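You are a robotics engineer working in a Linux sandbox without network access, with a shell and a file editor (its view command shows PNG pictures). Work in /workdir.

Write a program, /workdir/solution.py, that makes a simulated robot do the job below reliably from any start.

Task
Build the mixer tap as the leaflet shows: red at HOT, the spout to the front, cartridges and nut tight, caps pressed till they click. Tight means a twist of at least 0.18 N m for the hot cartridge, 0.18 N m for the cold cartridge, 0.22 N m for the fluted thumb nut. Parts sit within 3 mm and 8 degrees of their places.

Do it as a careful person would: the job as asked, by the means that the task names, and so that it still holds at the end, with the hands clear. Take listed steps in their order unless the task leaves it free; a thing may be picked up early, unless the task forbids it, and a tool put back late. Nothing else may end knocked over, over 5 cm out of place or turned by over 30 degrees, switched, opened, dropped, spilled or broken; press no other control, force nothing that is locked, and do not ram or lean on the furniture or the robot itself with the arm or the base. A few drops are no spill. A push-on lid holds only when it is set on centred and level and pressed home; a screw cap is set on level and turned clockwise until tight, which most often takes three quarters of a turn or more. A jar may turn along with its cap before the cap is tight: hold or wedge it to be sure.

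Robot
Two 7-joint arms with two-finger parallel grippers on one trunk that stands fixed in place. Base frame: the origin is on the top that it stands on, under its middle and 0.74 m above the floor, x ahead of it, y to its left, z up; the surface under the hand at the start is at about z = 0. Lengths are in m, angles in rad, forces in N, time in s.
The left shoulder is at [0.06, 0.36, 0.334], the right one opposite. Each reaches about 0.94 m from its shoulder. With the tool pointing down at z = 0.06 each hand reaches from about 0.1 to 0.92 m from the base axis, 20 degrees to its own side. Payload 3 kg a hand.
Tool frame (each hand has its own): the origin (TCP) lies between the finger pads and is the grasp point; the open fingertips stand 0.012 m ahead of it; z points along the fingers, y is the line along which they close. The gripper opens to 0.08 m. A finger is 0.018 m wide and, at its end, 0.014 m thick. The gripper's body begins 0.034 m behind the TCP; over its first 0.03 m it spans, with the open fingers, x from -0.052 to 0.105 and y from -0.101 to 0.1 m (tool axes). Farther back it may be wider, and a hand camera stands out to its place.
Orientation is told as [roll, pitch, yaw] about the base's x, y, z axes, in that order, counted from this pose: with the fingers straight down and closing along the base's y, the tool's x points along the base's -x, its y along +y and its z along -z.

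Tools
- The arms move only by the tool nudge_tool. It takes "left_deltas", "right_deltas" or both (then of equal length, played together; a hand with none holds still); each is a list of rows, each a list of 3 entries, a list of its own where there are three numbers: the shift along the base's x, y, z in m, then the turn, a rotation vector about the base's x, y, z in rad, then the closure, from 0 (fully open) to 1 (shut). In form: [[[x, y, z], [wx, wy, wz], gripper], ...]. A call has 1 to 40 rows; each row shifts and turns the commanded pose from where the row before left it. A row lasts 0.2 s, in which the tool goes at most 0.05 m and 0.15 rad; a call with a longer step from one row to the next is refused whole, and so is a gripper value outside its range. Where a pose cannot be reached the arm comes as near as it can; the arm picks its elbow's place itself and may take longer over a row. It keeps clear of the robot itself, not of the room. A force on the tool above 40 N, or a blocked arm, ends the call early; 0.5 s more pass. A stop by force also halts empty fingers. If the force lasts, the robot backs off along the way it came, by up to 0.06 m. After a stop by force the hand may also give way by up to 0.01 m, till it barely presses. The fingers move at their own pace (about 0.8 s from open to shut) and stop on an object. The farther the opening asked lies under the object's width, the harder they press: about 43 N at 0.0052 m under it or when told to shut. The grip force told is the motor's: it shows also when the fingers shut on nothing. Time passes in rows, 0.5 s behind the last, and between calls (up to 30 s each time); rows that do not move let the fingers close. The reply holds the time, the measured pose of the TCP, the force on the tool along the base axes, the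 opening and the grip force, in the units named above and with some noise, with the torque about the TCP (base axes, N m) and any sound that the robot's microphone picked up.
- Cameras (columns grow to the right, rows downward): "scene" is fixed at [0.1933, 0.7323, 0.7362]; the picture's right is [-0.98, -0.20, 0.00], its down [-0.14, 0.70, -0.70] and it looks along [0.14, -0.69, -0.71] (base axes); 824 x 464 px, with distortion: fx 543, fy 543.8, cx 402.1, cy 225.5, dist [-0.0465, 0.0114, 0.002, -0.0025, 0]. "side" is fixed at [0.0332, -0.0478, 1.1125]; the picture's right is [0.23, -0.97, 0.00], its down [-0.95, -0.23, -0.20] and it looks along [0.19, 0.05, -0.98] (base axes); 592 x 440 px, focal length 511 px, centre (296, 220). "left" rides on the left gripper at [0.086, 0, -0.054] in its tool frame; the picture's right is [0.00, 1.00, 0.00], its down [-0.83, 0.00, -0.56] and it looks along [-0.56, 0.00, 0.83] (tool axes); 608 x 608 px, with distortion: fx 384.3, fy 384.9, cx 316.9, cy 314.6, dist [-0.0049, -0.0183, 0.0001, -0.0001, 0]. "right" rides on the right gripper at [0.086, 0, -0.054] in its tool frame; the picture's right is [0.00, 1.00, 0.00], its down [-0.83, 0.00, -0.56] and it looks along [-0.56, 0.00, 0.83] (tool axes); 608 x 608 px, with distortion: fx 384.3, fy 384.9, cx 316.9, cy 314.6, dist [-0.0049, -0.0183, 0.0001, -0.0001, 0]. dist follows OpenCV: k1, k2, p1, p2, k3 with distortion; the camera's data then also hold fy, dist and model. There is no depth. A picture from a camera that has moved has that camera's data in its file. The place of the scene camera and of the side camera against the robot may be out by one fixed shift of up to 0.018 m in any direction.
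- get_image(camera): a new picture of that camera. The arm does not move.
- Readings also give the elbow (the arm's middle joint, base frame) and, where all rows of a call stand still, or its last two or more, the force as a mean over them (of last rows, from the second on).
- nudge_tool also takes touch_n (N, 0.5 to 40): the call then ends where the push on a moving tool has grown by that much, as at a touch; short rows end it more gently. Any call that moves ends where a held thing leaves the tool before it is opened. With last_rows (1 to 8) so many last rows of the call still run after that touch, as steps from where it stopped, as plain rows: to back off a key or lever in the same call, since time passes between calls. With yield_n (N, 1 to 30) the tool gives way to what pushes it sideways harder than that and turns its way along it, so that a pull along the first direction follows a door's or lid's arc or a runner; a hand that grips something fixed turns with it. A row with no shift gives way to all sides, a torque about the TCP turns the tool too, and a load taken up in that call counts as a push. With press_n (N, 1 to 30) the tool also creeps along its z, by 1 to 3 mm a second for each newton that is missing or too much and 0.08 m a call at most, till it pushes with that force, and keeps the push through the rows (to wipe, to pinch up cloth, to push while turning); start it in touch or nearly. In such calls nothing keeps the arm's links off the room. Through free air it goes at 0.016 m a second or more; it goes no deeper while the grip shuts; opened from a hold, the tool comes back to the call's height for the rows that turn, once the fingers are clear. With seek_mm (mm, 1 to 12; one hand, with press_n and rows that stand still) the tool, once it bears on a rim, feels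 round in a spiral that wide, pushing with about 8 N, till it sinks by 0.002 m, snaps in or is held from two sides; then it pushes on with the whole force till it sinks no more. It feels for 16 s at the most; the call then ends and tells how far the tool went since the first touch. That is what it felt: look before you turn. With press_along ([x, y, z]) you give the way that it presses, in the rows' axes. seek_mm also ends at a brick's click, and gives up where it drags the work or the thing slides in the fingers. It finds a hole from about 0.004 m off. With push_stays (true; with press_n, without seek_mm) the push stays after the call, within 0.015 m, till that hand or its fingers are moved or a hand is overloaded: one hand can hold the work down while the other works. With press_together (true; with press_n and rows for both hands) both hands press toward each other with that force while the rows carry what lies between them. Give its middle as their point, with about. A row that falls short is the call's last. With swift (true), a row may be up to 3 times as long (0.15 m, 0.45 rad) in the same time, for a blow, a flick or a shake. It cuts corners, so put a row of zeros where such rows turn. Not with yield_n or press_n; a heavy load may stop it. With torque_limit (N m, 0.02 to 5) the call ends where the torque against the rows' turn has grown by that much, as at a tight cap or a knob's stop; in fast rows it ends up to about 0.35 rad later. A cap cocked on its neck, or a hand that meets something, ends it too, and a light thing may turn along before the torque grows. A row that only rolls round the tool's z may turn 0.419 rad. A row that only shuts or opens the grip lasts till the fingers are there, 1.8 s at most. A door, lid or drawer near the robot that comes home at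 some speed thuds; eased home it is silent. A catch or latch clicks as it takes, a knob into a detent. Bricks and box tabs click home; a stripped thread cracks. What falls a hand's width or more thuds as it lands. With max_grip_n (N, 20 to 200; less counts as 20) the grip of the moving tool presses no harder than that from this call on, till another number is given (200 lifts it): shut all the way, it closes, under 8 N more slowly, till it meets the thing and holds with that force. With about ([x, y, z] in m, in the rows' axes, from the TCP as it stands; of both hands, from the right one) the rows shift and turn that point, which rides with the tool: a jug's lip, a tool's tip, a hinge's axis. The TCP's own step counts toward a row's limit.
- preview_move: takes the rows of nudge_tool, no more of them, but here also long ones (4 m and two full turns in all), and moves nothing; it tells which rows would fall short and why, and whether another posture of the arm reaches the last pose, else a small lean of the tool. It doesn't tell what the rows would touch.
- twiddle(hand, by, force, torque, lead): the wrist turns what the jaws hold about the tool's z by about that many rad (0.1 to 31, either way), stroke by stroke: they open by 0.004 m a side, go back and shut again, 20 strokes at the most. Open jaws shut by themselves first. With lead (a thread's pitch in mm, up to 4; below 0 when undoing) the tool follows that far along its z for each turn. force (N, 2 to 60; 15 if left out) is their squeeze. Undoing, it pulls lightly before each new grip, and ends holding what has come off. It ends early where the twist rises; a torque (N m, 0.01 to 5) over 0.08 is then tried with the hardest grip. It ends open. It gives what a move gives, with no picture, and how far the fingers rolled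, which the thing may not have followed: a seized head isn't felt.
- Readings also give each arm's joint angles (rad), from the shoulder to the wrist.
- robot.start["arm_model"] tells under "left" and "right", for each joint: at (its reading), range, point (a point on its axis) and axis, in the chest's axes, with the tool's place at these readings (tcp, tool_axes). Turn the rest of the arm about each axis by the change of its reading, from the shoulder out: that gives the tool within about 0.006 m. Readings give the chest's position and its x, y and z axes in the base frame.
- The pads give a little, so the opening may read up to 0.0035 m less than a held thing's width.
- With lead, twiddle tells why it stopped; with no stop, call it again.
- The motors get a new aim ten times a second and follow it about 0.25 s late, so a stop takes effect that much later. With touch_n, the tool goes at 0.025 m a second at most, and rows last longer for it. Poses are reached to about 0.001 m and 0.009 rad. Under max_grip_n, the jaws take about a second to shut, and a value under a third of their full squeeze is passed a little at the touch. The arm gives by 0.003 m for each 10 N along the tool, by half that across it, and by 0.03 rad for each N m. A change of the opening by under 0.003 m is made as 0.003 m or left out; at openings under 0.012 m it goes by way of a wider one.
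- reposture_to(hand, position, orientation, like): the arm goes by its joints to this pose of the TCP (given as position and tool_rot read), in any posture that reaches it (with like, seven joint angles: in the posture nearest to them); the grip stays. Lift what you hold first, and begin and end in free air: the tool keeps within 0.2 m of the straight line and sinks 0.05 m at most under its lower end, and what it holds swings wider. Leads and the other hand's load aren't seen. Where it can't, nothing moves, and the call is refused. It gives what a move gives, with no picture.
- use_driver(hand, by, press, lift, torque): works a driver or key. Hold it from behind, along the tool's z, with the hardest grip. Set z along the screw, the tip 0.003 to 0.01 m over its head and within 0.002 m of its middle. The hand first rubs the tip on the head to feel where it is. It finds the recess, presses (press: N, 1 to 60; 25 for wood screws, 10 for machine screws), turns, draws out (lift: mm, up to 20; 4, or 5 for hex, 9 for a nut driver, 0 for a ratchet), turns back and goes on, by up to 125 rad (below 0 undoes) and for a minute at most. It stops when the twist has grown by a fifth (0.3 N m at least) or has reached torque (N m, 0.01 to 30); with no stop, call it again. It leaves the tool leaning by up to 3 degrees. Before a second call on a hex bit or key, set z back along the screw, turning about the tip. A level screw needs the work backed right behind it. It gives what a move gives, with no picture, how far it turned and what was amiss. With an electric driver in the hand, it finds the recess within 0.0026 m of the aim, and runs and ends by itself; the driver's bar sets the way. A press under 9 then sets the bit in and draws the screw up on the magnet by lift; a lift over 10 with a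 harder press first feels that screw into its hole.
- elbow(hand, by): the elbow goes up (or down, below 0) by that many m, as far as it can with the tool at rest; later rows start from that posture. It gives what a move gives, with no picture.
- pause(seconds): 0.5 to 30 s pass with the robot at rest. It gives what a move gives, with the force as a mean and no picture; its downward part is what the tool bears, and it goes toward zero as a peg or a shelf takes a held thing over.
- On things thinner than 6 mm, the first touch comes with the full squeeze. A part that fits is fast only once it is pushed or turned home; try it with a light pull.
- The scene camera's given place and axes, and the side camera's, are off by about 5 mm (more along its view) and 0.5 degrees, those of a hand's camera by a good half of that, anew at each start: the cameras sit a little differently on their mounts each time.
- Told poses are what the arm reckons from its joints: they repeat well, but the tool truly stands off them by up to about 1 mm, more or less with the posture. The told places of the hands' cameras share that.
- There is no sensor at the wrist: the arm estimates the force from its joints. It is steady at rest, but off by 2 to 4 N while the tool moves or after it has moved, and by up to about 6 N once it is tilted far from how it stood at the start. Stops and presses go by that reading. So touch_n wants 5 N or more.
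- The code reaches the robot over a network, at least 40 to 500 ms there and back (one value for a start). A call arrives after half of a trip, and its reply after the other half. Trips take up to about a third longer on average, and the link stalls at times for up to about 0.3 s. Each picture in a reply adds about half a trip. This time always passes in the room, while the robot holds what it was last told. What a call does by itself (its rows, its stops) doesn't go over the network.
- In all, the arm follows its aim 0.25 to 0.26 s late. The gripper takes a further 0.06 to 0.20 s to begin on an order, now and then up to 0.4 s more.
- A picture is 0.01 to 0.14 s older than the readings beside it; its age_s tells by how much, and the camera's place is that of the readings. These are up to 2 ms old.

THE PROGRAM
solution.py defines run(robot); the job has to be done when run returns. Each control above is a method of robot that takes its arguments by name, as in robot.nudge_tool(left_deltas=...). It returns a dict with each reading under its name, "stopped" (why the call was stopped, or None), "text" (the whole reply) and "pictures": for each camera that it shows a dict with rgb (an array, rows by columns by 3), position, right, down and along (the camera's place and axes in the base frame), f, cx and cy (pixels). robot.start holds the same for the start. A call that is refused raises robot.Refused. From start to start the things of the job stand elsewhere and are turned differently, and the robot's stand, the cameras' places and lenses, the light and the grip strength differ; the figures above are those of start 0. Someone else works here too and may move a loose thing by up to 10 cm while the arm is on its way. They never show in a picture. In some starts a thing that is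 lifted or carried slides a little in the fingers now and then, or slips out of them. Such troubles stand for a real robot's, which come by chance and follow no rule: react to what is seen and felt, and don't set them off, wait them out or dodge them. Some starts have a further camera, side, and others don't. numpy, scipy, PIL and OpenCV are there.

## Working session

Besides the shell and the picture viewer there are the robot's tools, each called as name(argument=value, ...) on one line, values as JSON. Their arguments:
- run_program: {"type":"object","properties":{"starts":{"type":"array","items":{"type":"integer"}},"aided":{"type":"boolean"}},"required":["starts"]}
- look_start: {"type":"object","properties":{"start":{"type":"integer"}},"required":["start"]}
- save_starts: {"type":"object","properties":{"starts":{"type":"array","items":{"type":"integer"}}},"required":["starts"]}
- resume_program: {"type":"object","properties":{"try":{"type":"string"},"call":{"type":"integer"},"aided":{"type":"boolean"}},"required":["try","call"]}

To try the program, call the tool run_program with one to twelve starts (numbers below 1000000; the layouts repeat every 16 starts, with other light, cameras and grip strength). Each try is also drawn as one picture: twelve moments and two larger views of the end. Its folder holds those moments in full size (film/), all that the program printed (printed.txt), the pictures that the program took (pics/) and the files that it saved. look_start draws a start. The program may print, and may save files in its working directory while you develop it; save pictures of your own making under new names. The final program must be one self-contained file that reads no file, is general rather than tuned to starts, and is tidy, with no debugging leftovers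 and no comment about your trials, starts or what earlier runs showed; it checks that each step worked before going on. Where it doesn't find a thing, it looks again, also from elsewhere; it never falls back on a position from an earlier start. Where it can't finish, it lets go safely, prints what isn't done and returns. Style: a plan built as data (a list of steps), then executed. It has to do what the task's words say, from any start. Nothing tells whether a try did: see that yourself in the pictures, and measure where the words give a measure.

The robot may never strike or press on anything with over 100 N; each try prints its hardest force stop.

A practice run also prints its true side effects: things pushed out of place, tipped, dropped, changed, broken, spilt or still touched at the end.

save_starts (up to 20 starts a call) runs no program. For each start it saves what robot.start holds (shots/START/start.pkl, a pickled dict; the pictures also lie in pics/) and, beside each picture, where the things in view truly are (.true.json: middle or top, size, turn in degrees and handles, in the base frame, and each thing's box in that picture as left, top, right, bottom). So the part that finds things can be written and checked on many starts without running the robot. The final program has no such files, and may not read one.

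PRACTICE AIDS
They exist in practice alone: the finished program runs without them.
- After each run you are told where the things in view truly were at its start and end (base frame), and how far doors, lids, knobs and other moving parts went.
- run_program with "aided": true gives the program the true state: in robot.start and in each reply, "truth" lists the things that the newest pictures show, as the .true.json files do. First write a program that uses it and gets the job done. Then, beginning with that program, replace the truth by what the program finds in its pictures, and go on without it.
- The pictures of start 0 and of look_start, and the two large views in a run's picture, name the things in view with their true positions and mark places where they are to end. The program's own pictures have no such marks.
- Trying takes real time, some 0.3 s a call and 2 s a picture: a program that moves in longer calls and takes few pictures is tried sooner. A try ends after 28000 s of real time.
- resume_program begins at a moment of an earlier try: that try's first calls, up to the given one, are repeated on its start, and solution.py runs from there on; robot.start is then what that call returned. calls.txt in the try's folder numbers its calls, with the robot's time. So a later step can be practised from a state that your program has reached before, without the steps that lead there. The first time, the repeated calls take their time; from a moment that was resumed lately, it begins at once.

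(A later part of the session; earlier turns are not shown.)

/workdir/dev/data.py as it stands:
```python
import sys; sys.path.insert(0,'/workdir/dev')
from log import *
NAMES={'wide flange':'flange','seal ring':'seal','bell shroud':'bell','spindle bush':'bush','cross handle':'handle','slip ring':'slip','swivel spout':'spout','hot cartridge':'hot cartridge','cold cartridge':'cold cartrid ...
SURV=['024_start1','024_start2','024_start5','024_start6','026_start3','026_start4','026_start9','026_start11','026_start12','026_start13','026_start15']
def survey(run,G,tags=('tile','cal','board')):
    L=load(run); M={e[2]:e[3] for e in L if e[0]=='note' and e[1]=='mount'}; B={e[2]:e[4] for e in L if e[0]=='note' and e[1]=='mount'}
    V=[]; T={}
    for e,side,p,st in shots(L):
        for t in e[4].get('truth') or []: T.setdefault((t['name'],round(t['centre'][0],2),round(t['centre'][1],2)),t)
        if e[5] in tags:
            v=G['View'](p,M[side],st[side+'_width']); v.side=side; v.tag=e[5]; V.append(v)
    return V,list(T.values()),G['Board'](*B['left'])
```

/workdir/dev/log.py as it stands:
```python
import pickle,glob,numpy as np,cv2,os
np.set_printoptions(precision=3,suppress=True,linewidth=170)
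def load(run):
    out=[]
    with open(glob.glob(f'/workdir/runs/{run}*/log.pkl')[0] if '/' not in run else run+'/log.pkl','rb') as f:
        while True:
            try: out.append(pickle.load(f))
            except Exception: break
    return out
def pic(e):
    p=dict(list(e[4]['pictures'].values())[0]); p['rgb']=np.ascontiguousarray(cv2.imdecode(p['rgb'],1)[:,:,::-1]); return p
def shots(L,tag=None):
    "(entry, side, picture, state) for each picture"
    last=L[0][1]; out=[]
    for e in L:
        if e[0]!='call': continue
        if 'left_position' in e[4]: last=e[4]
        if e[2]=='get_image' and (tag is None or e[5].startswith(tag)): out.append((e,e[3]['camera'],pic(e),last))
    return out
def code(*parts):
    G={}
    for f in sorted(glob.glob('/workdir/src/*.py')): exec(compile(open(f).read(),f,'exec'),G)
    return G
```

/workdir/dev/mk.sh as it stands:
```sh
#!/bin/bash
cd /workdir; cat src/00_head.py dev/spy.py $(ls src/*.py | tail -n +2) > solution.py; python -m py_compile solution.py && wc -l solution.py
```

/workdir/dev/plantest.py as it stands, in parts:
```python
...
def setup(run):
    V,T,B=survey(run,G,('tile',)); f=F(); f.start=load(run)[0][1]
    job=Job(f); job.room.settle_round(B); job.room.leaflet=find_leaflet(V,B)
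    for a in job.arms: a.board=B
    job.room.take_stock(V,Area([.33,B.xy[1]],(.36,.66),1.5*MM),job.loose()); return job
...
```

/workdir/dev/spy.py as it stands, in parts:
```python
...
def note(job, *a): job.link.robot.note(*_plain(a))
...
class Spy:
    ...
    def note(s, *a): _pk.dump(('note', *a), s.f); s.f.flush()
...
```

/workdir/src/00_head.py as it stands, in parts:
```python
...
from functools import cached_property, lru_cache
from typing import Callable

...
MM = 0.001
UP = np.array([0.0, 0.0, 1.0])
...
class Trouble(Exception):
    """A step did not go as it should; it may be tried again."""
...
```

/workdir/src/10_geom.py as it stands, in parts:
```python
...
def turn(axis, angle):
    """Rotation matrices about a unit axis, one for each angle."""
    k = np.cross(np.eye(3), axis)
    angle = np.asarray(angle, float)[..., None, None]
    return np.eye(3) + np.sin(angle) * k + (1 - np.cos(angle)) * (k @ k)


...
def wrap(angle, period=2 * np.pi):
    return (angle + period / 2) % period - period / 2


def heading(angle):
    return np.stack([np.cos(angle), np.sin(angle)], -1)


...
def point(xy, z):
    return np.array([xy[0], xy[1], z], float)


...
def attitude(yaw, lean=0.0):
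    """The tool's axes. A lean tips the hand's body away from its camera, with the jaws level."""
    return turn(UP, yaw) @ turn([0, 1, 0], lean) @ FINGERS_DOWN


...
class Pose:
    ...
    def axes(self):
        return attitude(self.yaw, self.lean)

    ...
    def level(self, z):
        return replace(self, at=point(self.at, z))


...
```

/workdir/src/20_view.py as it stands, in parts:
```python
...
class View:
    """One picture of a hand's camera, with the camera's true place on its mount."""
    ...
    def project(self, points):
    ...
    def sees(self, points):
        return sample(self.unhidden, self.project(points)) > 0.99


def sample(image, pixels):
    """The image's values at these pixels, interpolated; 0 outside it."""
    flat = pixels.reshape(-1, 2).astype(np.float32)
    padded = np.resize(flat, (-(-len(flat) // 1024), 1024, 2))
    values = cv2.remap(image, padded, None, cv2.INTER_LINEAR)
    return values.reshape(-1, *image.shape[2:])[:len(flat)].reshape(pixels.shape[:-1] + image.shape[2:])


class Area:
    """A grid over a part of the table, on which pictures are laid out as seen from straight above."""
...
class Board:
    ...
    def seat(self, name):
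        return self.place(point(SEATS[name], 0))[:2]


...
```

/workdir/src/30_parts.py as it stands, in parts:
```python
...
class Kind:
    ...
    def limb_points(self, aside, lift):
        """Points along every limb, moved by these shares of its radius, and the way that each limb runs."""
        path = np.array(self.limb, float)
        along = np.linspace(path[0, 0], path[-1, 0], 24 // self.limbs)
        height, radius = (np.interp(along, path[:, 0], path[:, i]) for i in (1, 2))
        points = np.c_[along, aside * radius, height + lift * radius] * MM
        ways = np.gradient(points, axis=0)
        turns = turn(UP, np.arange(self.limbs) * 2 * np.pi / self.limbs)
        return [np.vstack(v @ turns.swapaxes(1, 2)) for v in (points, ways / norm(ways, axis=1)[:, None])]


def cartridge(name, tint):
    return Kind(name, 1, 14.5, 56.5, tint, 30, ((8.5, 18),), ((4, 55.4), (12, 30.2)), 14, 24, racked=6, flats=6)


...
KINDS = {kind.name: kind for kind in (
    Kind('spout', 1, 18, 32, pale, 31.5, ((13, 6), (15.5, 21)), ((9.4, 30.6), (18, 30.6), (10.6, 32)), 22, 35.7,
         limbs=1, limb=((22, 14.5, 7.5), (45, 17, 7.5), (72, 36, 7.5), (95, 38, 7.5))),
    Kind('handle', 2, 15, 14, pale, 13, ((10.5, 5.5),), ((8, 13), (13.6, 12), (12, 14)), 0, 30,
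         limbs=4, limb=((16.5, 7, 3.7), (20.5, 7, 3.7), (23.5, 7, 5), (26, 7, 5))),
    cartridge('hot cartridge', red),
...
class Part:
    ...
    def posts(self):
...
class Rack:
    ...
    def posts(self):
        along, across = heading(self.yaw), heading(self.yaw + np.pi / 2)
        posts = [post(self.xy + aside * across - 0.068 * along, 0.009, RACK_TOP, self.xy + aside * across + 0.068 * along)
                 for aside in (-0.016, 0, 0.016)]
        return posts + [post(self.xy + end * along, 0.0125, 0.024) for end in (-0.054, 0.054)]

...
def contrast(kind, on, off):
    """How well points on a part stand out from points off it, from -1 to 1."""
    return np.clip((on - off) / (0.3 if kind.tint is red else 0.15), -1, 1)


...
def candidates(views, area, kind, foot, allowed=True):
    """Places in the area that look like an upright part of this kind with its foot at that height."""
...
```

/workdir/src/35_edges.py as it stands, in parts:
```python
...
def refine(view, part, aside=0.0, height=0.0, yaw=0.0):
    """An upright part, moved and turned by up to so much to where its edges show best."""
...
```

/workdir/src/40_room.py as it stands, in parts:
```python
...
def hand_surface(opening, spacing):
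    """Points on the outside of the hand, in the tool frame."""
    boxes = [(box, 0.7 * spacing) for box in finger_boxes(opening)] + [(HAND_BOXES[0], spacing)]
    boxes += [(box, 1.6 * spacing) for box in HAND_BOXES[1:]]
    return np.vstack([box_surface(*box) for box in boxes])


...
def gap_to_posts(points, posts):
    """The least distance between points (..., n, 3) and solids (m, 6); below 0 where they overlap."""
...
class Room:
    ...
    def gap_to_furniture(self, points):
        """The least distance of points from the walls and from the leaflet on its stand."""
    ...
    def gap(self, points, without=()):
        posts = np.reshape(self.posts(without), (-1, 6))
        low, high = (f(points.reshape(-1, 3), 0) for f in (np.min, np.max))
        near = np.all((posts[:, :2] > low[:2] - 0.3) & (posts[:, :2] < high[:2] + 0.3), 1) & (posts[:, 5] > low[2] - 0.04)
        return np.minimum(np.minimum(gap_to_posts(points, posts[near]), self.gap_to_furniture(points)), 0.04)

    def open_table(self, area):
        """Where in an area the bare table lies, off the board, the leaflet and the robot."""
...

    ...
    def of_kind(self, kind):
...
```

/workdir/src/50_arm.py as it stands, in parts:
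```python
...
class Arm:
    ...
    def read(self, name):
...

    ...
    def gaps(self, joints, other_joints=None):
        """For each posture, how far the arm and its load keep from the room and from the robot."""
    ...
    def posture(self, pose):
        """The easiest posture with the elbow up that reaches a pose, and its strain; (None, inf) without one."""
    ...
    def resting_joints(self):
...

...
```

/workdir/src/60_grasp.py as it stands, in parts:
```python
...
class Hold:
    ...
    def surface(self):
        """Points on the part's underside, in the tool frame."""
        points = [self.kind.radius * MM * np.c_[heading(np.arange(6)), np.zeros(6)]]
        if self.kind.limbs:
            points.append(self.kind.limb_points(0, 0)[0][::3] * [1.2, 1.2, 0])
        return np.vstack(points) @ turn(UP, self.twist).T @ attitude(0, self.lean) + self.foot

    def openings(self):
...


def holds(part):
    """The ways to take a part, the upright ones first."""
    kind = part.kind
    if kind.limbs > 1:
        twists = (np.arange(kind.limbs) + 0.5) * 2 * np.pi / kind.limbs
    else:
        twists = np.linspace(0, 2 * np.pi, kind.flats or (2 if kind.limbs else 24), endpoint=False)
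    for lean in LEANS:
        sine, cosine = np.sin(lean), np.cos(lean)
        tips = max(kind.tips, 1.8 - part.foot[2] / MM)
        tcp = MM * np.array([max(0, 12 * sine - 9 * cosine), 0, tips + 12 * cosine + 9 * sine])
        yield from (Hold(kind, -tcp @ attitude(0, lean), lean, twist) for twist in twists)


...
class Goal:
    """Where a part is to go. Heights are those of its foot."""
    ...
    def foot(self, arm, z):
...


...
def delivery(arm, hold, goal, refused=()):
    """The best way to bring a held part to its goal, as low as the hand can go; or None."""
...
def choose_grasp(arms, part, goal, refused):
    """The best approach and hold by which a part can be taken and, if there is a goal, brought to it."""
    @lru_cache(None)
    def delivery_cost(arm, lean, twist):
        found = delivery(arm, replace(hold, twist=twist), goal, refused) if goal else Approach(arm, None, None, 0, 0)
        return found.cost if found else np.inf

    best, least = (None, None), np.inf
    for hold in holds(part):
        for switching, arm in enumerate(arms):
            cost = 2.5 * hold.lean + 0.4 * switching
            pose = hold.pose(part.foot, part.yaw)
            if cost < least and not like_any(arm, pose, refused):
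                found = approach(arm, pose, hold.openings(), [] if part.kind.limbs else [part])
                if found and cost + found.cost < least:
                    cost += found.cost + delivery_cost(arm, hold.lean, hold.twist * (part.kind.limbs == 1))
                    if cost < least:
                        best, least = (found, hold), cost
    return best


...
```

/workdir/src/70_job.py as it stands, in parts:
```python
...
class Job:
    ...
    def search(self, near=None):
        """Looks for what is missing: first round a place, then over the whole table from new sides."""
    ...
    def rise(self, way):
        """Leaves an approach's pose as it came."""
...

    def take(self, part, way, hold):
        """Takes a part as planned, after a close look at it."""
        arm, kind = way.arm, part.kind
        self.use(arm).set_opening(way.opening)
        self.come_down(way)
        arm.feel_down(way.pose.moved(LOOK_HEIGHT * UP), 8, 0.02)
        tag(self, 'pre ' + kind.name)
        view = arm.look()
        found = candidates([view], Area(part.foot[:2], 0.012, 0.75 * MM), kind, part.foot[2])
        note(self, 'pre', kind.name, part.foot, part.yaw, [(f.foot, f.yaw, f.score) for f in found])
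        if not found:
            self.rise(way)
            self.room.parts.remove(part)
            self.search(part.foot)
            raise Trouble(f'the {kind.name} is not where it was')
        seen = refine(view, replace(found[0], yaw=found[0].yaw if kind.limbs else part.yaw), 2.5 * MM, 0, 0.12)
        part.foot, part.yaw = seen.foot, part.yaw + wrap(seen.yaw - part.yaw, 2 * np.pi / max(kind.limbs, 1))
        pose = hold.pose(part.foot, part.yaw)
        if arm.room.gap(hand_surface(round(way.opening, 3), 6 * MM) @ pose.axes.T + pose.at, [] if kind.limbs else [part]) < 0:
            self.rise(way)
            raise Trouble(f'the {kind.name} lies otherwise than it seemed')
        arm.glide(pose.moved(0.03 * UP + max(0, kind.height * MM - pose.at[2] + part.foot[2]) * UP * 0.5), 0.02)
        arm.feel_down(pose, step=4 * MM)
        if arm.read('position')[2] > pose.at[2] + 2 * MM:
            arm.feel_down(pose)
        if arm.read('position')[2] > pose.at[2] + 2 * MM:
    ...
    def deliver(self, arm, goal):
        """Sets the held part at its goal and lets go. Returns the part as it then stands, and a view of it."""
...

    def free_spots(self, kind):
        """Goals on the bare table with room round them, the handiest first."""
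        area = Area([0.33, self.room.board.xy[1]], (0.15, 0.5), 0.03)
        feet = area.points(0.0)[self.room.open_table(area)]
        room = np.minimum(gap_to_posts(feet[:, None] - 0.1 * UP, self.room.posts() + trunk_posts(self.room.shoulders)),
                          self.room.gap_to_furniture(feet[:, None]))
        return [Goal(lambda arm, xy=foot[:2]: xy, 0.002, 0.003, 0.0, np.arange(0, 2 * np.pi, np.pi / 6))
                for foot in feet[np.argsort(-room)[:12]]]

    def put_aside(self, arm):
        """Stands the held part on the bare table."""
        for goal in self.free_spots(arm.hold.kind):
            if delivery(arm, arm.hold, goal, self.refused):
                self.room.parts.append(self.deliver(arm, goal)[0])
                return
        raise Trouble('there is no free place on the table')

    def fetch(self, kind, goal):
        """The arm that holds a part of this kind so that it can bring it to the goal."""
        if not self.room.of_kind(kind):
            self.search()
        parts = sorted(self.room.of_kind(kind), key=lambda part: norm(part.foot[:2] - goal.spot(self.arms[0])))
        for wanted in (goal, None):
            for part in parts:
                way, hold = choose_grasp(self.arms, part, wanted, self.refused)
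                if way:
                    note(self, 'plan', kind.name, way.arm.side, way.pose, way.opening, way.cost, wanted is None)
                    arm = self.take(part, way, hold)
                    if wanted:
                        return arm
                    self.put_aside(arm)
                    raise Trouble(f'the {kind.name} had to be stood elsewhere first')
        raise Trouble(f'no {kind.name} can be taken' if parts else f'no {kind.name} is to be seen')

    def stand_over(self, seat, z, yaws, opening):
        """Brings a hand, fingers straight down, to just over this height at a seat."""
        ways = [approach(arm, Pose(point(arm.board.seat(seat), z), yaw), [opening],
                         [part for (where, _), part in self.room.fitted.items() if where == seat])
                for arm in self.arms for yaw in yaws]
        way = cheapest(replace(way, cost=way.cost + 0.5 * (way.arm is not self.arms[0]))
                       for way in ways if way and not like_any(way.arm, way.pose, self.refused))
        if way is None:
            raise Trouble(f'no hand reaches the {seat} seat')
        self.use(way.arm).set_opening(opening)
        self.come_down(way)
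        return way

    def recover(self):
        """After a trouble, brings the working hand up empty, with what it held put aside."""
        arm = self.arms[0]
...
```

```bash
cd /workdir; cat > tmp/t11.py <<'EOF'
import sys; sys.path.insert(0,'/workdir/dev')
from plantest import *
for run,name,xy in (('024_start2','spout',(.26,.02)),('024_start5','spout',(.28,.22)),('024_start5','bush',(.18,.32)),('024_start6','seal',(.15,-.47))):
    job=setup(run); p=min(job.room.of_kind(KINDS[name]),key=lambda p:norm(p.foot[:2]-xy)); print('==',run,name,p.foot,round(p.yaw,2),'board',job.room.board.xy,[(q.kind.name,(q.foot[:2]-p.foot[:2]).round(3).tolist()) for q in job.room.parts if 0<norm(q.foot-p.foot)<.12],[(r.xy.round(3),round(r.yaw,2)) for r in job.room.racks])
    if name=='spout':
        job.room.parts=[q for q in job.room.parts if q.kind.name in('spout','nut')]
        for s in ('hot','cold'):
            job.room.fitted[s,1]=Part(KINDS['handle'],point(job.room.board.seat(s),.0774)); job.room.fitted[s,2]=Part(KINDS['red cap'],point(job.room.board.seat(s),.0917))
    for arm in job.arms:
        row={}
        for h in holds(p):
            pose=h.pose(p.foot,p.yaw); gap=max(job.room.gap(hand_surface(round(o,3),6*MM)@pose.axes.T+pose.at,[] if p.kind.limbs else [p]) for o in h.openings())
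            j,s=arm.posture(pose); rg=arm.gaps(j,arm.other.resting_joints())[1] if j is not None else None
            row.setdefault(h.lean,[]).append(f'{gap*1e3:.0f}/'+('-' if j is None else f'{rg*1e3:.0f}'))
        for l,r in row.items():
            if any(not x.endswith('/-') for x in r): print(arm.side,l,' '.join(r))
EOF
python tmp/t11.py
```

```text
== 024_start2 spout [0.259 0.015 0.   ] -1.45 board [ 0.369 -0.03 ] [] [(array([0.162, 0.171]), np.float64(1.83)), (array([ 0.351, -0.369]), np.float64(1.41))]
left 0 -4/91 -4/107
left 0.2 -3/94 -5/107
left 0.35 0/92 -3/106
left 0.5 -4/93 -4/-
left 0.65 -6/77 -4/-
left 0.8 -6/62 -4/-
left 0.95 -6/63 -4/-
right 0 -4/107 -4/82
right 0.2 -3/78 -5/85
right 0.35 0/107 -3/81
right 0.5 -4/107 -4/77
right 0.65 -6/108 -4/67
right 0.8 -6/- -4/48
right 0.95 -6/- -4/31
== 024_start5 spout [0.278 0.224 0.   ] 1.91 board [0.369 0.17 ] [('flange', [-0.106, -0.021])] [(array([ 0.237, -0.133]), np.float64(1.52)), (array([0.186, 0.458]), np.float64(1.73))]
left 0 -13/81 -13/65
left 0.2 -14/- -12/75
left 0.35 -14/- -13/86
left 0.5 -10/- -14/95
left 0.65 -5/- -13/104
left 0.8 -5/- -10/118
left 0.95 -5/- -7/123
right 0 -13/44 -13/49
right 0.2 -14/18 -12/-21
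right 0.35 -14/4 -13/40
right 0.5 -10/-14 -14/42
right 0.65 -5/-26 -13/104
right 0.8 -5/-34 -10/118
right 0.95 -5/- -7/123
== 024_start5 bush [0.183 0.317 0.   ] 0.0 board [0.369 0.17 ] [('slip ring', [0.012, 0.09]), ('flange', [-0.012, -0.114])] [(array([ 0.237, -0.133]), np.float64(1.52)), (array([0.186, 0.458]), np.float64(1.73))]
left 0.65 -6/-14 -7/-14 -7/-14 -7/-14 -7/-14 -6/-13 -7/- -5/- 6/- 22/- 22/- 21/- 21/- 7/- 2/- 2/- 8/- 0/- 0/- -5/- -7/- -7/-27 -7/-12 -6/-14
left 0.8 -7/-6 -7/-4 -7/-6 -7/-6 -7/-6 -7/-14 -7/-31 -5/-54 9/- 19/- 15/- 15/- 16/- 6/- -4/- -3/- -0/- -9/- -5/- -5/- -9/-45 -7/-19 -7/-9 -7/-6
left 0.95 -7/9 -7/14 -7/12 -7/7 -7/-2 -7/-10 -7/-23 -6/-48 1/-62 10/- 9/- 9/- 13/- 1/- -7/- -9/- -6/- -11/- -14/-68 -14/-59 -11/-38 -7/-17 -9/-7 -7/2
right 0 19/-65 19/-64 17/-68 6/-56 2/-49 2/-49 2/-63 2/-59 2/-63 4/-59 9/-49 7/-49 6/-49 6/-49 6/-49 6/-49 2/-49 2/-49 2/-63 2/-59 2/-63 4/-59 16/-49 19/-49
right 0.2 13/-51 13/-51 10/-51 -1/-51 -1/-37 -1/-36 -1/-57 1/-61 5/-63 9/-66 21/-68 21/-73 20/-75 15/-74 15/-70 14/-63 7/-54 4/-55 1/-67 -1/-61 -1/-61 -1/-50 9/-41 13/-40
right 0.35 4/-37 4/-37 4/-37 -5/-37 -5/-29 -5/-28 -3/-52 -3/-61 5/-62 13/-70 30/-60 28/-68 20/-72 12/-69 12/-62 14/-54 11/-45 6/-62 2/-68 -3/-61 -5/-58 -5/-49 4/-40 4/-37
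right 0.5 -5/-24 -6/-24 -6/-24 -7/-24 -7/-24 -6/-20 -5/-44 -4/-60 5/-63 17/-72 27/-64 26/-47 21/-70 10/-63 7/-63 8/-64 14/-50 7/- 1/- -4/- -6/- -6/- -1/-35 -2/-25
right 0.65 -6/-14 -7/-14 -7/-14 -7/-14 -7/-14 -6/-13 -7/-38 -5/-58 6/-63 22/-73 22/-73 21/-56 21/-68 7/-66 2/-66 2/- 8/- 0/- 0/- -5/- -7/- -7/- -7/- -6/-14
right 0.8 -7/-6 -7/-4 -7/-6 -7/-6 -7/-6 -7/-14 -7/-31 -5/-54 9/-63 19/-73 15/-78 15/-62 16/-72 6/-69 -4/- -3/- -0/- -9/- -5/- -5/- -9/- -7/- -7/- -7/-
right 0.95 -7/- -7/14 -7/12 -7/7 -7/- -7/-10 -7/- -6/- 1/-62 10/-73 9/-86 9/-75 13/-79 1/-79 -7/- -9/- -6/- -11/- -14/- -14/- -11/- -7/- -9/- -7/-
== 024_start6 seal [ 0.147 -0.471  0.024] 2.09 board [ 0.369 -0.23 ] [('cold cartridge', [0.025, -0.044]), ('slip ring', [0.052, -0.091])] [(array([ 0.291, -0.005]), np.float64(2.15)), (array([ 0.174, -0.518]), np.float64(2.09))]
right 0.65 7/- 7/- 7/- 7/- 1/- 1/- 0/- -3/- -3/- -3/- -1/- 1/4 -2/3 0/- -1/- -3/- -3/- -4/- 0/- 1/- 1/- 7/- 7/- 7/-
right 0.8 6/- 6/- 6/- 6/- 2/- 2/- 3/- -4/-17 -3/1 -3/9 -3/14 -4/18 -3/18 -3/14 -2/8 -3/0 -3/-18 -3/- 3/- 1/- 3/- 6/- 6/- 6/-
right 0.95 6/- 6/- 6/- 6/- 5/- 2/-49 3/-34 -2/-9 -4/2 -3/10 -3/21 -4/31 -4/30 -3/20 -3/10 -3/2 -4/-11 -2/-36 3/-49 2/- 5/- 6/- 6/- 6/-
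left 0.5 6/- 6/-70 6/-62 6/- 1/- 1/- -2/- -4/- -2/- -3/- 3/- 5/- 5/- 5/- 2/- -3/- -2/- -4/- -1/- 1/- 1/- 6/- 6/- 6/-
left 0.65 7/-69 7/-64 7/-50 7/-63 1/- 1/- 0/- -3/- -3/- -3/- -1/- 1/- -2/- 0/- -1/- -3/- -3/- -4/- 0/- 1/- 1/- 7/- 7/- 7/-
left 0.8 6/-65 6/- 6/- 6/- 2/- 2/- 3/- -4/- -3/- -3/- -3/- -4/- -3/- -3/- -2/- -3/- -3/- -3/- 3/- 1/- 3/- 6/- 6/- 6/-
```

```bash
cd /workdir; python - <<'EOF'
s=open('src/60_grasp.py').read()
s=s.replace('''        points = [self.kind.radius * MM * np.c_[heading(np.arange(6)), np.zeros(6)]]
        if self.kind.limbs:
            points.append(self.kind.limb_points(0, 0)[0][::3] * [1.2, 1.2, 0])
        return np.vstack(points) @ turn(UP, self.twist).T @ attitude(0, self.lean) + self.foot
''','''        return self.kind.footprint(self.twist) @ attitude(0, self.lean) + self.foot
''')
s=s.replace("kind.flats or (2 if kind.limbs else 24)","kind.flats or 24")
s=s.replace("hold.twist * (part.kind.limbs == 1))","round(wrap(hold.twist, period), 3) if period else 0)")
s=s.replace("""    best, least = (None, None), np.inf
    for hold in holds(part):""","""    best, least = (None, None), np.inf
    period = part.kind.limbs and 2 * np.pi / part.kind.limbs
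    for hold in holds(part):""")
open('src/60_grasp.py','w').write(s)
s=open('src/30_parts.py').read()
s=s.replace('''def cartridge(name''','''    def footprint(self, yaw):
        """Points round the ground that it covers."""
        points = [self.radius * MM * np.c_[heading(np.arange(6) * np.pi / 3), np.zeros(6)]]
        if self.limbs:
            points.append(self.limb_points(0, 0)[0][2::3] * [1.2, 1.2, 0])
        return np.vstack(points) @ turn(UP, yaw).T


def cartridge(name''').replace("axis=1)[:, None])]\n\n\n    def footprint","axis=1)[:, None])]\n\n    def footprint")
open('src/30_parts.py','w').write(s)
s=open('src/70_job.py').read()
a=s.index("    def free_spots"); b=s.index("    def stand_over")
s=s[:a]+'''    def put_aside(self, arm):
        """Stands the held part on the bare table, where it is easy to take again."""
        kind, room = arm.hold.kind, self.room
        area = Area([0.36, room.board.xy[1]], (0.24, 0.54), 0.03)
        feet = area.points(0.0)[room.open_table(area)].astype(float)
        feet = feet[norm(feet[:, None, :2] - np.array(room.shoulders)[:, :2], axis=-1).min(1) > 0.3]
        free = np.minimum(gap_to_posts(feet[:, None], room.posts()), room.gap_to_furniture(feet[:, None]))
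        handy = np.minimum(free, 0.13) - 0.1 * norm(feet - arm.pose.level(0).at, axis=1)
        for foot in feet[np.argsort(-handy)[:20]]:
            yaws = [yaw for yaw in np.arange(12) * np.pi / 6 if room.gap(foot + kind.footprint(yaw)) > 0.025]
            goal = Goal(lambda _: foot[:2], 0.002, 0.004, 0.0, yaws)
            if delivery(arm, arm.hold, goal, self.refused):
                room.parts.append(self.deliver(arm, goal)[0])
                return
        raise Trouble('there is no free place on the table')

    def make_room(self, part):
        """Puts aside the neighbour that keeps the hands from a part."""
        def hinders(other):
            self.room.parts.remove(other)
            way, _ = choose_grasp(self.arms, part, None, self.refused)
            self.room.parts.append(other)
            return way is not None

        gaps = {other: gap_to_posts(part.foot[None], other.posts()) for other in self.room.parts if other is not part}
        near = sorted((other for other in gaps if gaps[other] < 0.13), key=gaps.get)
        for other in chain(filter(hinders, near), near):
            way, hold = choose_grasp(self.arms, other, None, self.refused)
            if way:
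                return self.put_aside(self.take(other, way, hold))
        raise Trouble(f'no hand can get at the {part.kind.name}')

    def fetch(self, kind, goal):
        """The arm that holds a part of this kind so that it can bring it to the goal."""
        for _ in range(4):
            if not self.room.of_kind(kind):
                self.search()
            parts = sorted(self.room.of_kind(kind), key=lambda part: norm(part.foot[:2] - goal.spot(self.arms[0])))
            if not parts:
                raise Trouble(f'no {kind.name} is to be seen')
            for wanted, part in product((goal, None), parts):
                way, hold = choose_grasp(self.arms, part, wanted, self.refused)
                if way:
                    note(self, 'plan', kind.name, way.arm.side, way.pose, way.opening, way.cost, wanted is None)
                    arm = self.take(part, way, hold)
                    if wanted:
                        return arm
                    self.put_aside(arm)
                    break
            else:
                self.make_room(parts[0])
        raise Trouble(f'no hand can bring the {kind.name} to its place')

'''+s[b:]
open('src/70_job.py','w').write(s)
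s=open('src/00_head.py').read()
s=s.replace("from typing","from itertools import chain, product\nfrom typing")
open('src/00_head.py','w').write(s)
EOF
dev/mk.sh; OMP_NUM_THREADS=1 python dev/plantest.py 024_start2 024_start5
```

```text
1687 solution.py
024_start2 [ 0.37 -0.03] flan:l0 c0.0+0.8 2s | flan:l0.8 c2.6+0.8 6s | seal:l0.95 c4.4+0.5 5s | seal:l0 c0.0+0.3 1s | hot :l0.5 c1.6+0.1 4s | cold:r0.2 c1.2+0.0 2s | bell:r0 c0.0+0.0 1s | bell:r0 c0.0+0.0 1s | bush:l0 c0.0+0.7 2s | bush:r0.65 c0.2+0.8 6s | hand:r0 c0.0+0.0 0s | hand:r0 c0.0+0.0 0s | red :r0 c0.0+0.4 2s | blue:r0 c0.1+0.4 2s | slip:r0.2 c0.1+0.5 up10.4 6s | spou:r0 c0.2+0.1 1s | slip:r0.2 c0.2+0.5 3s | nut:l0 c0.0+0.0 2s
024_start5 [0.37 0.17] flan:l0 c0.0+0.9 4s | flan:l0.65 c0.3+0.8 6s | seal:l0.65 c0.1+0.6 4s | seal:l0 c0.0+0.3 1s | hot :l0.8 c1.3+0.1 2s | cold:l0 c1.0+0.0 1s | bell:l0 c0.0+0.4 1s | bell:l0 c0.0+0.0 1s | bush:r0 c0.0+0.7 8s | **bush NONE [0.18 0.32 0.  ] | hand:r0 c3.0+0.0 1s | hand:l0.2 c0.4+0.1 1s | red :l0 c0.0+0.9 3s | blue:l0 c0.0+0.4 2s | slip:l0.95 c0.1+0.7 up31.3 5s | spou:r0 c0.1+0.0 1s | slip:l0 c0.0+0.5 2s | nut:l0 c0.0+0.0 1s
```

run_program(starts=[0,3,4], aided=true)

```text
start 0: the program ran to its end; ended at 244 s after 131 calls; force stops 0; side effects: none; picture: runs/027_start0/film.png
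truly, at the start (base frame, m): wide flange middle [0.416, 0.374, 0.005], turned -162.0 degrees; seal ring middle [0.239, 0.346, 0.027], turned -62.0 degrees; bell shroud middle [0.419, 0.202, 0.022], turned -146.0 degrees; spindle bush middle [0.091, 0.0, 0.006], turned 59.0 degrees; cross handle middle [0.122, 0.138, 0.007], turned 32.0 degrees; slip ring middle [0.289, 0.251, 0.027], turned -62.0 degrees; wide flange middle [0.325, -0.433, 0.005], turned 21.0 degrees; seal ring middle [0.17, -0.241, 0.027], turned -76.0 degrees; bell shroud middle [0.27, -0.125, 0.022], turned -177.0 degrees; spindle bush middle [0.291, -0.217, 0.006], turned -59.0 degrees; cross handle middle [0.456, 0.099, 0.007], turned -169.0 degrees; slip ring middle [0.196, -0.346, 0.027], turned -76.0 degrees; swivel spout middle [0.258, 0.068, 0.023], turned -168.0 degrees; hot cartridge middle [0.264, 0.299, 0.034], turned -62.0 degrees; index cap middle [0.46, 0.308, 0.006], turned -88.0 degrees; cold cartridge middle [0.183, -0.293, 0.034], turned -76.0 degrees
truly, at the end (base frame, m): wide flange middle [0.416, 0.374, 0.005], turned -162.0 degrees; seal ring middle [0.239, 0.346, 0.027], turned -62.0 degrees; bell shroud middle [0.419, 0.202, 0.022], turned -146.0 degrees; spindle bush middle [0.091, 0.0, 0.006], turned 59.0 degrees; cross handle middle [0.122, 0.138, 0.007], turned 32.0 degrees; slip ring middle [0.289, 0.251, 0.027], turned -62.0 degrees; wide flange middle [0.325, -0.433, 0.005], turned 21.0 degrees; seal ring middle [0.17, -0.241, 0.027], turned -76.0 degrees; bell shroud middle [0.27, -0.125, 0.022], turned -177.0 degrees; spindle bush middle [0.291, -0.217, 0.006], turned -59.0 degrees; cross handle middle [0.456, 0.099, 0.007], turned -169.0 degrees;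 slip ring middle [0.196, -0.346, 0.027], turned -76.0 degrees; swivel spout middle [0.258, 0.068, 0.023], turned -168.0 degrees; hot cartridge middle [0.264, 0.299, 0.034], turned -62.0 degrees; index cap middle [0.46, 0.308, 0.006], turned -88.0 degrees; cold cartridge middle [0.183, -0.293, 0.034], turned -76.0 degrees
While trying to set the flange on the hot seat: the flange is not where it was.
While trying to set the flange on the hot seat: the flange is not where it was.
While trying to set the flange on the hot seat: the flange is not where it was.
While trying to set the flange on the hot seat: the flange is not where it was.
While trying to set the flange on the hot seat: the flange is not where it was.
While trying to set the flange on the hot seat: the flange is not where it was.
While trying to set the flange on the hot seat: the flange is not where it was.
While trying to set the flange on the hot seat: the flange is not where it was.
Not done: set the flange on the hot seat; set the flange on the cold seat; set the seal on the hot seat; set the seal on the cold seat; set the hot cartridge on the hot seat; tighten the part on the hot seat; set the cold cartridge on the cold seat; tighten the part on the cold seat; set the bell on the hot seat; set the bell on the cold seat; set the bush on the hot seat; set the bush on the cold seat; set the handle on the hot seat; press the part on the hot seat home; set the handle on the cold seat; press the part on the cold seat home; set the red cap on the hot seat; press the part on the hot seat home; set the blue cap on the cold seat; press the part on the cold seat home; set the slip ring on the middle seat; set the spout on the middle seat; set the slip ring on the middle seat; set the nut on the middle seat; tighten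 the part on the middle seat.
t 243.7
real 206 cpu 30

start 3: the program ran to its end; ended at 488 s after 238 calls; force stops 0; side effects: none; picture: runs/027_start3/film.png
truly, at the start (base frame, m): wide flange middle [0.185, 0.187, 0.005], turned 76.0 degrees; seal ring middle [0.313, 0.402, 0.027], turned -110.0 degrees; bell shroud middle [0.388, 0.514, 0.022], turned -179.0 degrees; spindle bush middle [0.476, 0.382, 0.006], turned -124.0 degrees; cross handle middle [0.071, 0.174, 0.007], turned -68.0 degrees; slip ring middle [0.276, 0.301, 0.027], turned -110.0 degrees; wide flange middle [0.496, -0.331, 0.005], turned -117.0 degrees; seal ring middle [0.144, -0.079, 0.027], turned -106.0 degrees; bell shroud middle [0.487, -0.15, 0.022], turned -134.0 degrees; spindle bush middle [0.17, 0.012, 0.006], turned 124.0 degrees; cross handle middle [0.241, -0.387, 0.007], turned 109.0 degrees; slip ring middle [0.114, -0.183, 0.027], turned -106.0 degrees; swivel spout middle [0.273, 0.155, 0.023], turned -10.0 degrees; hot cartridge middle [0.294, 0.352, 0.034], turned -110.0 degrees; index cap middle [0.537, 0.289, 0.006], turned -66.0 degrees; cold cartridge middle [0.129, -0.131, 0.034], turned -106.0 degrees
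truly, at the end (base frame, m): wide flange middle [0.185, 0.187, 0.005], turned 76.0 degrees; seal ring middle [0.313, 0.402, 0.027], turned -110.0 degrees; bell shroud middle [0.388, 0.514, 0.022], turned -179.0 degrees; spindle bush middle [0.476, 0.382, 0.006], turned -124.0 degrees; cross handle middle [0.071, 0.174, 0.007], turned -68.0 degrees; slip ring middle [0.276, 0.301, 0.027], turned -110.0 degrees; wide flange middle [0.496, -0.331, 0.005], turned -117.0 degrees; seal ring middle [0.144, -0.079, 0.027], turned -106.0 degrees; bell shroud middle [0.487, -0.15, 0.022], turned -134.0 degrees; spindle bush middle [0.17, 0.012, 0.006], turned 124.0 degrees; cross handle middle [0.241, -0.387, 0.007], turned 109.0 degrees; slip ring middle [0.114, -0.183, 0.027], turned -106.0 degrees; swivel spout middle [0.273, 0.155, 0.023], turned -10.0 degrees; hot cartridge middle [0.294, 0.352, 0.034], turned -110.0 degrees; index cap middle [0.537, 0.289, 0.006], turned -66.0 degrees; cold cartridge middle [0.129, -0.131, 0.034], turned -106.0 degrees
While trying to set the flange on the hot seat: the flange is not where it was.
While trying to set the flange on the hot seat: the flange is not where it was.
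While trying to set the flange on the hot seat: the flange is not where it was.
While trying to set the flange on the hot seat: the flange is not where it was.
While trying to set the flange on the hot seat: the flange is not where it was.
While trying to set the flange on the hot seat: the flange is not where it was.
While trying to set the flange on the hot seat: the flange is not where it was.
While trying to set the flange on the hot seat: the flange is not where it was.
Not done: set the flange on the hot seat; set the flange on the cold seat; set the seal on the hot seat; set the seal on the cold seat; set the hot cartridge on the hot seat; tighten the part on the hot seat; set the cold cartridge on the cold seat; tighten the part on the cold seat; set the bell on the hot seat; set the bell on the cold seat; set the bush on the hot seat; set the bush on the cold seat; set the handle on the hot seat; press the part on the hot seat home; set the handle on the cold seat; press the part on the cold seat home; set the red cap on the hot seat; press the part on the hot seat home; set the blue cap on the cold seat; press the part on the cold seat home; set the slip ring on the middle seat; set the spout on the middle seat; set the slip ring on the middle seat; set the nut on the middle seat; tighten the part on the middle seat.
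t 487.8
real 428 cpu 96

start 4: the program ran to its end; ended at 207 s after 127 calls; force stops 0; side effects: none; picture: runs/027_start4/film.png
truly, at the start (base frame, m): wide flange middle [0.468, 0.189, 0.005], turned -57.0 degrees; seal ring middle [0.296, 0.247, 0.027], turned -111.0 degrees; bell shroud middle [0.546, 0.327, 0.022], turned -167.0 degrees; spindle bush middle [0.377, 0.143, 0.006], turned 14.0 degrees; cross handle middle [0.106, 0.161, 0.007], turned 90.0 degrees; slip ring middle [0.258, 0.146, 0.027], turned -111.0 degrees; wide flange middle [0.527, -0.059, 0.005], turned 75.0 degrees; seal ring middle [0.284, -0.31, 0.027], turned -107.0 degrees; bell shroud middle [0.127, -0.237, 0.022], turned 49.0 degrees; spindle bush middle [0.411, -0.342, 0.006], turned 165.0 degrees; cross handle middle [0.427, -0.235, 0.007], turned 5.0 degrees; slip ring middle [0.252, -0.413, 0.027], turned -107.0 degrees; swivel spout middle [0.205, -0.076, 0.023], turned -102.0 degrees; hot cartridge middle [0.277, 0.197, 0.034], turned -111.0 degrees; index cap middle [0.377, 0.302, 0.006], turned -60.0 degrees; cold cartridge middle [0.268, -0.361, 0.034], turned -107.0 degrees
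truly, at the end (base frame, m): wide flange middle [0.468, 0.189, 0.005], turned -57.0 degrees; seal ring middle [0.296, 0.247, 0.027], turned -111.0 degrees; bell shroud middle [0.546, 0.327, 0.022], turned -167.0 degrees; spindle bush middle [0.377, 0.143, 0.006], turned 14.0 degrees; cross handle middle [0.106, 0.161, 0.007], turned 90.0 degrees; slip ring middle [0.258, 0.146, 0.027], turned -111.0 degrees; wide flange middle [0.527, -0.059, 0.005], turned 75.0 degrees; seal ring middle [0.284, -0.31, 0.027], turned -107.0 degrees; bell shroud middle [0.127, -0.237, 0.022], turned 49.0 degrees; spindle bush middle [0.411, -0.342, 0.006], turned 165.0 degrees; cross handle middle [0.427, -0.235, 0.007], turned 5.0 degrees; slip ring middle [0.252, -0.413, 0.027], turned -107.0 degrees; swivel spout middle [0.205, -0.076, 0.023], turned -102.0 degrees; hot cartridge middle [0.277, 0.197, 0.034], turned -111.0 degrees; index cap middle [0.377, 0.302, 0.006], turned -60.0 degrees; cold cartridge middle [0.268, -0.361, 0.034], turned -107.0 degrees
While trying to set the flange on the hot seat: the flange is not where it was.
While trying to set the flange on the hot seat: the flange is not where it was.
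While trying to set the flange on the hot seat: the flange is not where it was.
While trying to set the flange on the hot seat: the flange is not where it was.
While trying to set the flange on the hot seat: the flange is not where it was.
While trying to set the flange on the hot seat: the flange is not where it was.
While trying to set the flange on the hot seat: the flange is not where it was.
While trying to set the flange on the hot seat: the flange is not where it was.
Not done: set the flange on the hot seat; set the flange on the cold seat; set the seal on the hot seat; set the seal on the cold seat; set the hot cartridge on the hot seat; tighten the part on the hot seat; set the cold cartridge on the cold seat; tighten the part on the cold seat; set the bell on the hot seat; set the bell on the cold seat; set the bush on the hot seat; set the bush on the cold seat; set the handle on the hot seat; press the part on the hot seat home; set the handle on the cold seat; press the part on the cold seat home; set the red cap on the hot seat; press the part on the hot seat home; set the blue cap on the cold seat; press the part on the cold seat home; set the slip ring on the middle seat; set the spout on the middle seat; set the slip ring on the middle seat; set the nut on the middle seat; tighten the part on the middle seat.
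t 206.5
real 191 cpu 33
```

```bash
cd /workdir; python - <<'EOF'
s=open('src/35_edges.py').read()
s=s.rstrip('\n')+'''


def face_shows(view, part):
    """How well the upper face of a part stands out where it is taken to be, from -1 to 1."""
    kind, ring = part.kind, np.c_[heading(np.arange(24) * np.pi / 12), np.zeros(24)]
    on, off = np.moveaxis(part.foot + MM * (np.multiply.outer(kind.bands, ring) + kind.face * UP), 1, 0)
    seen = view.sees(on) & view.sees(off)
    scores = contrast(kind, *(kind.tint(sample(view.tones, view.project(points))) for points in (on, off)))
    return float(np.min(np.sum(scores * seen, 1) / (seen.sum(1) + 1)))


'''
open('src/35_edges.py','w').write(s)
s=open('src/70_job.py').read()
a=s.index("        found = candidates([view]"); b=s.index("            self.rise(way)\n            self.room.parts.remove(part)")
s=s[:a]+'''        seen = refine(view, refine(view, part, 0.008), 1.5 * MM, 0, 0.15)
        note(self, 'pre', kind.name, part.foot, part.yaw, seen.foot, seen.yaw, seen.score, face_shows(view, seen))
        if face_shows(view, seen) < 0.3:
'''+s[b:]
a=s.index("        seen = refine(view, replace(found"); b=s.index("        pose = hold.pose(part.foot, part.yaw)")
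s=s[:a]+"        part.foot, part.yaw = seen.foot, seen.yaw\n"+s[b:]
open('src/70_job.py','w').write(s)
EOF
cat > dev/show.py <<'EOF'
import sys; sys.path.insert(0,'/workdir/dev')
from data import *
def brief(run,a=0,b=10**9,calls=True):
    L=load(run); n=0
    for e in L[1:]:
        if e[0] in('call','refused'): n=e[1]
        if not a<=n<=b: continue
        if e[0]=='note': print('   NOTE',*[np.round(x,4) if isinstance(x,(float,np.ndarray)) else x for x in e[1:]])
        elif e[0]=='refused': print(n,'REFUSED',e[2],e[4][:150])
        elif calls:
            r=e[4]; kw=e[3]; side=kw.get('hand') or kw.get('camera') or ('left' if 'left_deltas' in kw else 'right')
            extra=[l[:110] for l in r['text'].split('\n') if l.startswith(('stopped','heard','the ','fingers','left hand','right hand'))]
            opts={k:v for k,v in kw.items() if k in('touch_n','press_n','seek_mm')}
            if 'left_position' in r: print(n,f"{r['time_s']:.0f}s",e[2][:5],side[0],e[5],opts or '',(np.array(r[side+'_position'])*1000).round(1).tolist(),r[side+'_tool_rot'],'F',r[side+'_force'],'w',r[side+'_width'],r[side+'_grip_force'],*extra)
            else: print(n,e[2],side[0],e[5],*extra)
if __name__=='__main__': brief(sys.argv[1],*map(int,sys.argv[2:]))
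EOF
cat > tmp/t12.py <<'EOF'
import sys; sys.path.insert(0,'/workdir/dev')
from data import *
G=code(); globals().update(G)
for run in ('027_start0','027_start3','027_start4'):
    L=load(run); M={e[2]:e[3] for e in L if e[0]=='note' and e[1]=='mount'}
    print([(e[2],(e[3]*1e3).round(1),(e[4][0]*1e3).round(1),round(e[4][1]*1e3,1)) for e in L if e[0]=='note' and e[1]=='mount'])
    N=[e for e in L if e[0]=='note' and e[1]=='pre']
    for (e,side,p,st),n in list(zip(shots(L,'pre'),N))[:2]:
        v=View(p,M[side],st[side+'_width']); q=refine(v,Part(KINDS[n[2]],n[3],n[4]),.008); print(run,n[3]*1e3,q.foot*1e3,q.score,face_shows(v,q))
EOF
python tmp/t12.py; python dev/show.py 027_start3 0 75 | cut -c1-170
```

```text
[('left', array([-0.7, -2.4,  3.7, -4.5,  4.1, -3.5]), array([369.1, -30.8]), np.float64(-1.8)), ('right', array([ 4.2,  2.1, -3.5,  0.8,  1.6, -3.2]), array([369. , -29.5]), np.float64(1.7))]
027_start0 [417.    373.086   0.   ] [416.437 373.805   0.   ] 0.576313498251771 0.9581153106689453
027_start0 [415.5   373.086   0.   ] [416.656 374.086   0.   ] 0.5852286727091855 0.96
[('left', array([ 2.5,  0.8, -2.4,  1.4,  2. ,  2.2]), array([368.9,  70. ]), np.float64(0.4)), ('right', array([ 2.9, -2.1,  2.1, -1.8, -0.6, -1.1]), array([368.8,  70.1]), np.float64(1.5))]
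027_start3 [184.5 186.7   0. ] [184.687 187.325   0.   ] 0.49738302640883847 0.96
027_start3 [184.5 186.7   0. ] [184.75 187.45   0.  ] 0.4906025155889255 0.96
[('right', array([0.9, 1.6, 4.6, 1.2, 3.3, 0.6]), array([369.1, -30.5]), np.float64(-0.7)), ('left', array([-0.5, -0.1,  1.3,  1.3, -0.6, -4.2]), array([368.9, -30.7]), np.float64(1.7))]
027_start4 [466.5 189.    0. ] [468.5   189.187   0.   ] 0.5655939386710356 0.96
027_start4 [466.5 189.    0. ] [468.719 188.937   0.   ] 0.5681574577461632 0.9592643737792969
   NOTE step find the board and the parts
1 2s repos r   [439.3, -360.0, 654.3] [0.0, 0.0, 0.004] F [-0.6, -0.8, -1.3] w 0.0799 0.1
2 4s repos l   [311.4, 45.7, 346.1] [0.0, 0.349, -0.899] F [-0.1, 0.9, 0.5] w 0.0799 0.0
3 get_image l 
4 6s repos r   [432.3, -435.1, 653.8] [0.0, 0.002, -0.195] F [1.2, -0.5, -1.9] w 0.0799 0.1
5 8s repos l cal  [356.2, 34.8, 240.5] [0.0, 0.604, -0.834] F [-0.3, -0.9, -2.2] w 0.0799 0.1
6 get_image l cal
7 11s repos l cal  [354.7, 156.9, 159.1] [0.001, -0.003, -2.143] F [0.8, 0.3, -0.7] w 0.0799 0.0
8 get_image l cal
9 14s repos l cal  [333.8, -36.1, 160.7] [-0.003, 0.604, -1.426] F [0.9, 0.4, -1.1] w 0.0799 0.0
10 get_image l cal
11 17s repos l cal  [301.2, 131.1, 164.2] [0.002, 0.146, -0.215] F [1.1, -0.1, -1.0] w 0.0799 0.0
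12 get_image l cal
13 20s repos l cal  [311.6, 4.6, 165.0] [0.002, 0.199, 0.593] F [-0.9, -0.6, -1.2] w 0.0799 0.0
14 get_image l cal
15 27s repos l cal  [338.6, 49.7, 165.5] [-0.002, 0.202, 2.166] F [-0.5, -1.0, -1.1] w 0.0799 0.0
16 get_image l cal
   NOTE mount left [ 0.003  0.001 -0.002  0.001  0.002  0.002] [array([0.369, 0.07 ]), np.float64(0.0003631738880081326)]
17 33s repos l tile  [207.8, 185.3, 289.4] [-0.001, 0.499, -0.869] F [0.6, -0.5, -1.2] w 0.0799 0.1
18 get_image l tile
19 36s repos l tile  [512.0, 190.5, 289.1] [-0.003, 0.502, -0.358] F [0.9, 0.3, -2.2] w 0.0799 0.1
20 get_image l tile
21 39s repos l tile  [210.0, 462.8, 289.0] [-0.004, 0.499, 0.599] F [1.0, 0.8, -0.9] w 0.0799 0.1
22 get_image l tile
23 42s repos l tile  [512.6, 457.6, 289.4] [0.0, 0.501, 0.215] F [-0.1, 0.1, -0.3] w 0.0799 0.1
24 get_image l tile
25 45s repos l tile  [381.3, 565.0, 653.2] [-0.004, 0.0, 0.571] F [-0.5, 0.1, -0.9] w 0.0799 0.0
26 48s repos r cal  [349.8, 100.2, 241.1] [-0.005, 0.6, 1.004] F [-1.6, -2.2, 2.7] w 0.0799 0.1
27 get_image r cal
28 52s repos r cal  [282.0, 131.5, 158.3] [0.003, 0.003, -0.346] F [-0.8, -0.8, -1.4] w 0.0799 0.0
29 get_image r cal
30 54s repos r cal  [365.3, 22.7, 161.3] [-0.003, 0.599, 0.436] F [-0.7, -2.2, -0.9] w 0.0799 0.0
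31 get_image r cal
32 57s repos r cal  [327.4, 76.2, 158.6] [-0.002, 0.002, 1.566] F [0.7, -2.5, -0.1] w 0.0799 0.1
33 get_image r cal
34 60s repos r cal  [365.7, -16.2, 158.5] [-0.002, -0.002, 2.449] F [-1.5, -0.8, -0.2] w 0.0799 0.1
35 get_image r cal
36 63s repos r cal  [369.0, 91.5, 158.3] [0.0, 0.004, -2.575] F [1.0, -1.3, -1.4] w 0.0799 0.1
37 get_image r cal
   NOTE mount right [ 0.003 -0.002  0.002 -0.002 -0.001 -0.001] [array([0.369, 0.07 ]), np.float64(0.0014742099034969164)]
38 68s repos r tile  [212.3, -322.3, 289.6] [-0.004, 0.496, 0.243] F [0.0, -3.7, 0.1] w 0.0799 0.1
39 get_image r tile
40 71s repos r tile  [513.1, -323.8, 289.0] [0.003, 0.501, 0.084] F [-0.8, -3.9, 0.3] w 0.0799 0.1
41 get_image r tile
42 74s repos r tile  [204.6, -52.9, 289.6] [-0.003, 0.503, 1.127] F [0.0, -2.0, -0.2] w 0.0799 0.1
43 get_image r tile
44 77s repos r tile  [511.3, -58.1, 289.5] [-0.002, 0.499, 0.59] F [-0.2, -2.3, 0.0] w 0.0799 0.0
45 get_image r tile
   NOTE step set the flange on the hot seat
   NOTE plan flange right {'at': array([0.184, 0.187, 0.015]), 'yaw': np.float64(0.0), 'lean': 0.2} 0.072 0.4647 False
46 91s nudge r tile  [510.6, -58.0, 289.3] [-0.004, 0.499, 0.592] F [-0.4, -2.7, 0.1] w 0.0721 0.1
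47 94s repos r tile  [184.2, 186.9, 160.1] [0.0, 0.197, 0.002] F [0.8, -1.0, -0.2] w 0.0721 0.1
48 preview_move r tile
49 98s nudge r tile {'touch_n': 8} [184.5, 186.7, 70.3] [0.0, 0.197, 0.002] F [-0.7, -2.3, -1.9] w 0.0721 0.1
50 get_image r pre flange
   NOTE pre flange [0.184 0.187 0.   ] 0.0 []
51 100s nudge r pre flange  [184.6, 186.6, 70.5] [0.0, 0.197, 0.002] F [-0.7, -2.3, -1.9] w 0.0721 0.0
52 101s nudge r pre flange  [184.4, 186.2, 160.0] [0.0, 0.197, 0.002] F [-0.6, -2.1, -1.4] w 0.0721 0.1
53 104s repos r tile  [432.1, -435.3, 654.5] [0.002, 0.0, -0.195] F [-0.6, 0.0, -1.4] w 0.0721 0.0
54 108s repos l tile  [199.0, 181.6, 270.0] [0.002, 0.501, -0.349] F [-0.3, 0.0, -2.3] w 0.0799 0.1
55 get_image l tile
56 111s repos l tile  [185.4, 166.4, 210.3] [0.0, 0.501, -1.553] F [-0.4, -0.8, -1.0] w 0.0799 0.0
57 get_image l tile
58 114s repos l tile  [212.8, 254.6, 289.7] [-0.001, 0.499, -0.044] F [0.3, -1.9, -3.5] w 0.0799 0.1
59 get_image l tile
60 117s repos l tile  [512.9, 259.9, 289.6] [-0.002, 0.501, 0.366] F [-1.5, -0.7, -1.7] w 0.0799 0.0
61 get_image l tile
62 120s repos l tile  [201.8, 527.2, 289.9] [-0.003, 0.499, 1.436] F [0.6, 1.2, -2.1] w 0.0799 0.1
63 get_image l tile
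64 122s repos l tile  [508.1, 525.2, 289.4] [0.003, 0.504, 0.939] F [0.5, -0.2, -2.0] w 0.0799 0.0
65 get_image l tile
66 124s repos l tile  [379.4, 564.9, 655.0] [-0.002, 0.0, 0.569] F [-0.6, -1.2, -2.3] w 0.0799 0.0
67 128s repos r tile  [204.8, -253.2, 289.2] [-0.002, 0.497, 1.197] F [1.8, 0.8, 2.4] w 0.0721 0.0
68 get_image r tile
69 130s repos r tile  [509.0, -255.3, 289.3] [-0.003, 0.504, 0.815] F [-2.1, -0.5, -0.1] w 0.0721 0.1
70 get_image r tile
71 133s repos r tile  [206.0, -34.3, 288.6] [-0.002, 0.354, 1.793] F [-0.2, -0.3, -0.2] w 0.0721 0.1
72 get_image r tile
73 136s repos r tile  [504.3, 7.2, 289.1] [0.002, 0.5, 1.281] F [1.5, 0.3, 0.3] w 0.0721 0.1
74 get_image r tile
   NOTE trouble set the flange on the hot seat the flange is not where it was
   NOTE plan flange right {'at': array([0.184, 0.187, 0.015]), 'yaw': np.float64(0.0), 'lean': 0.2} 0.072 0.4647 False
75 148s repos r tile  [184.5, 186.9, 159.7] [0.0, 0.201, 0.0] F [1.1, -0.8, -1.6] w 0.0721 0.0
```

```bash
cd /workdir; dev/mk.sh
```

```text
1695 solution.py
```

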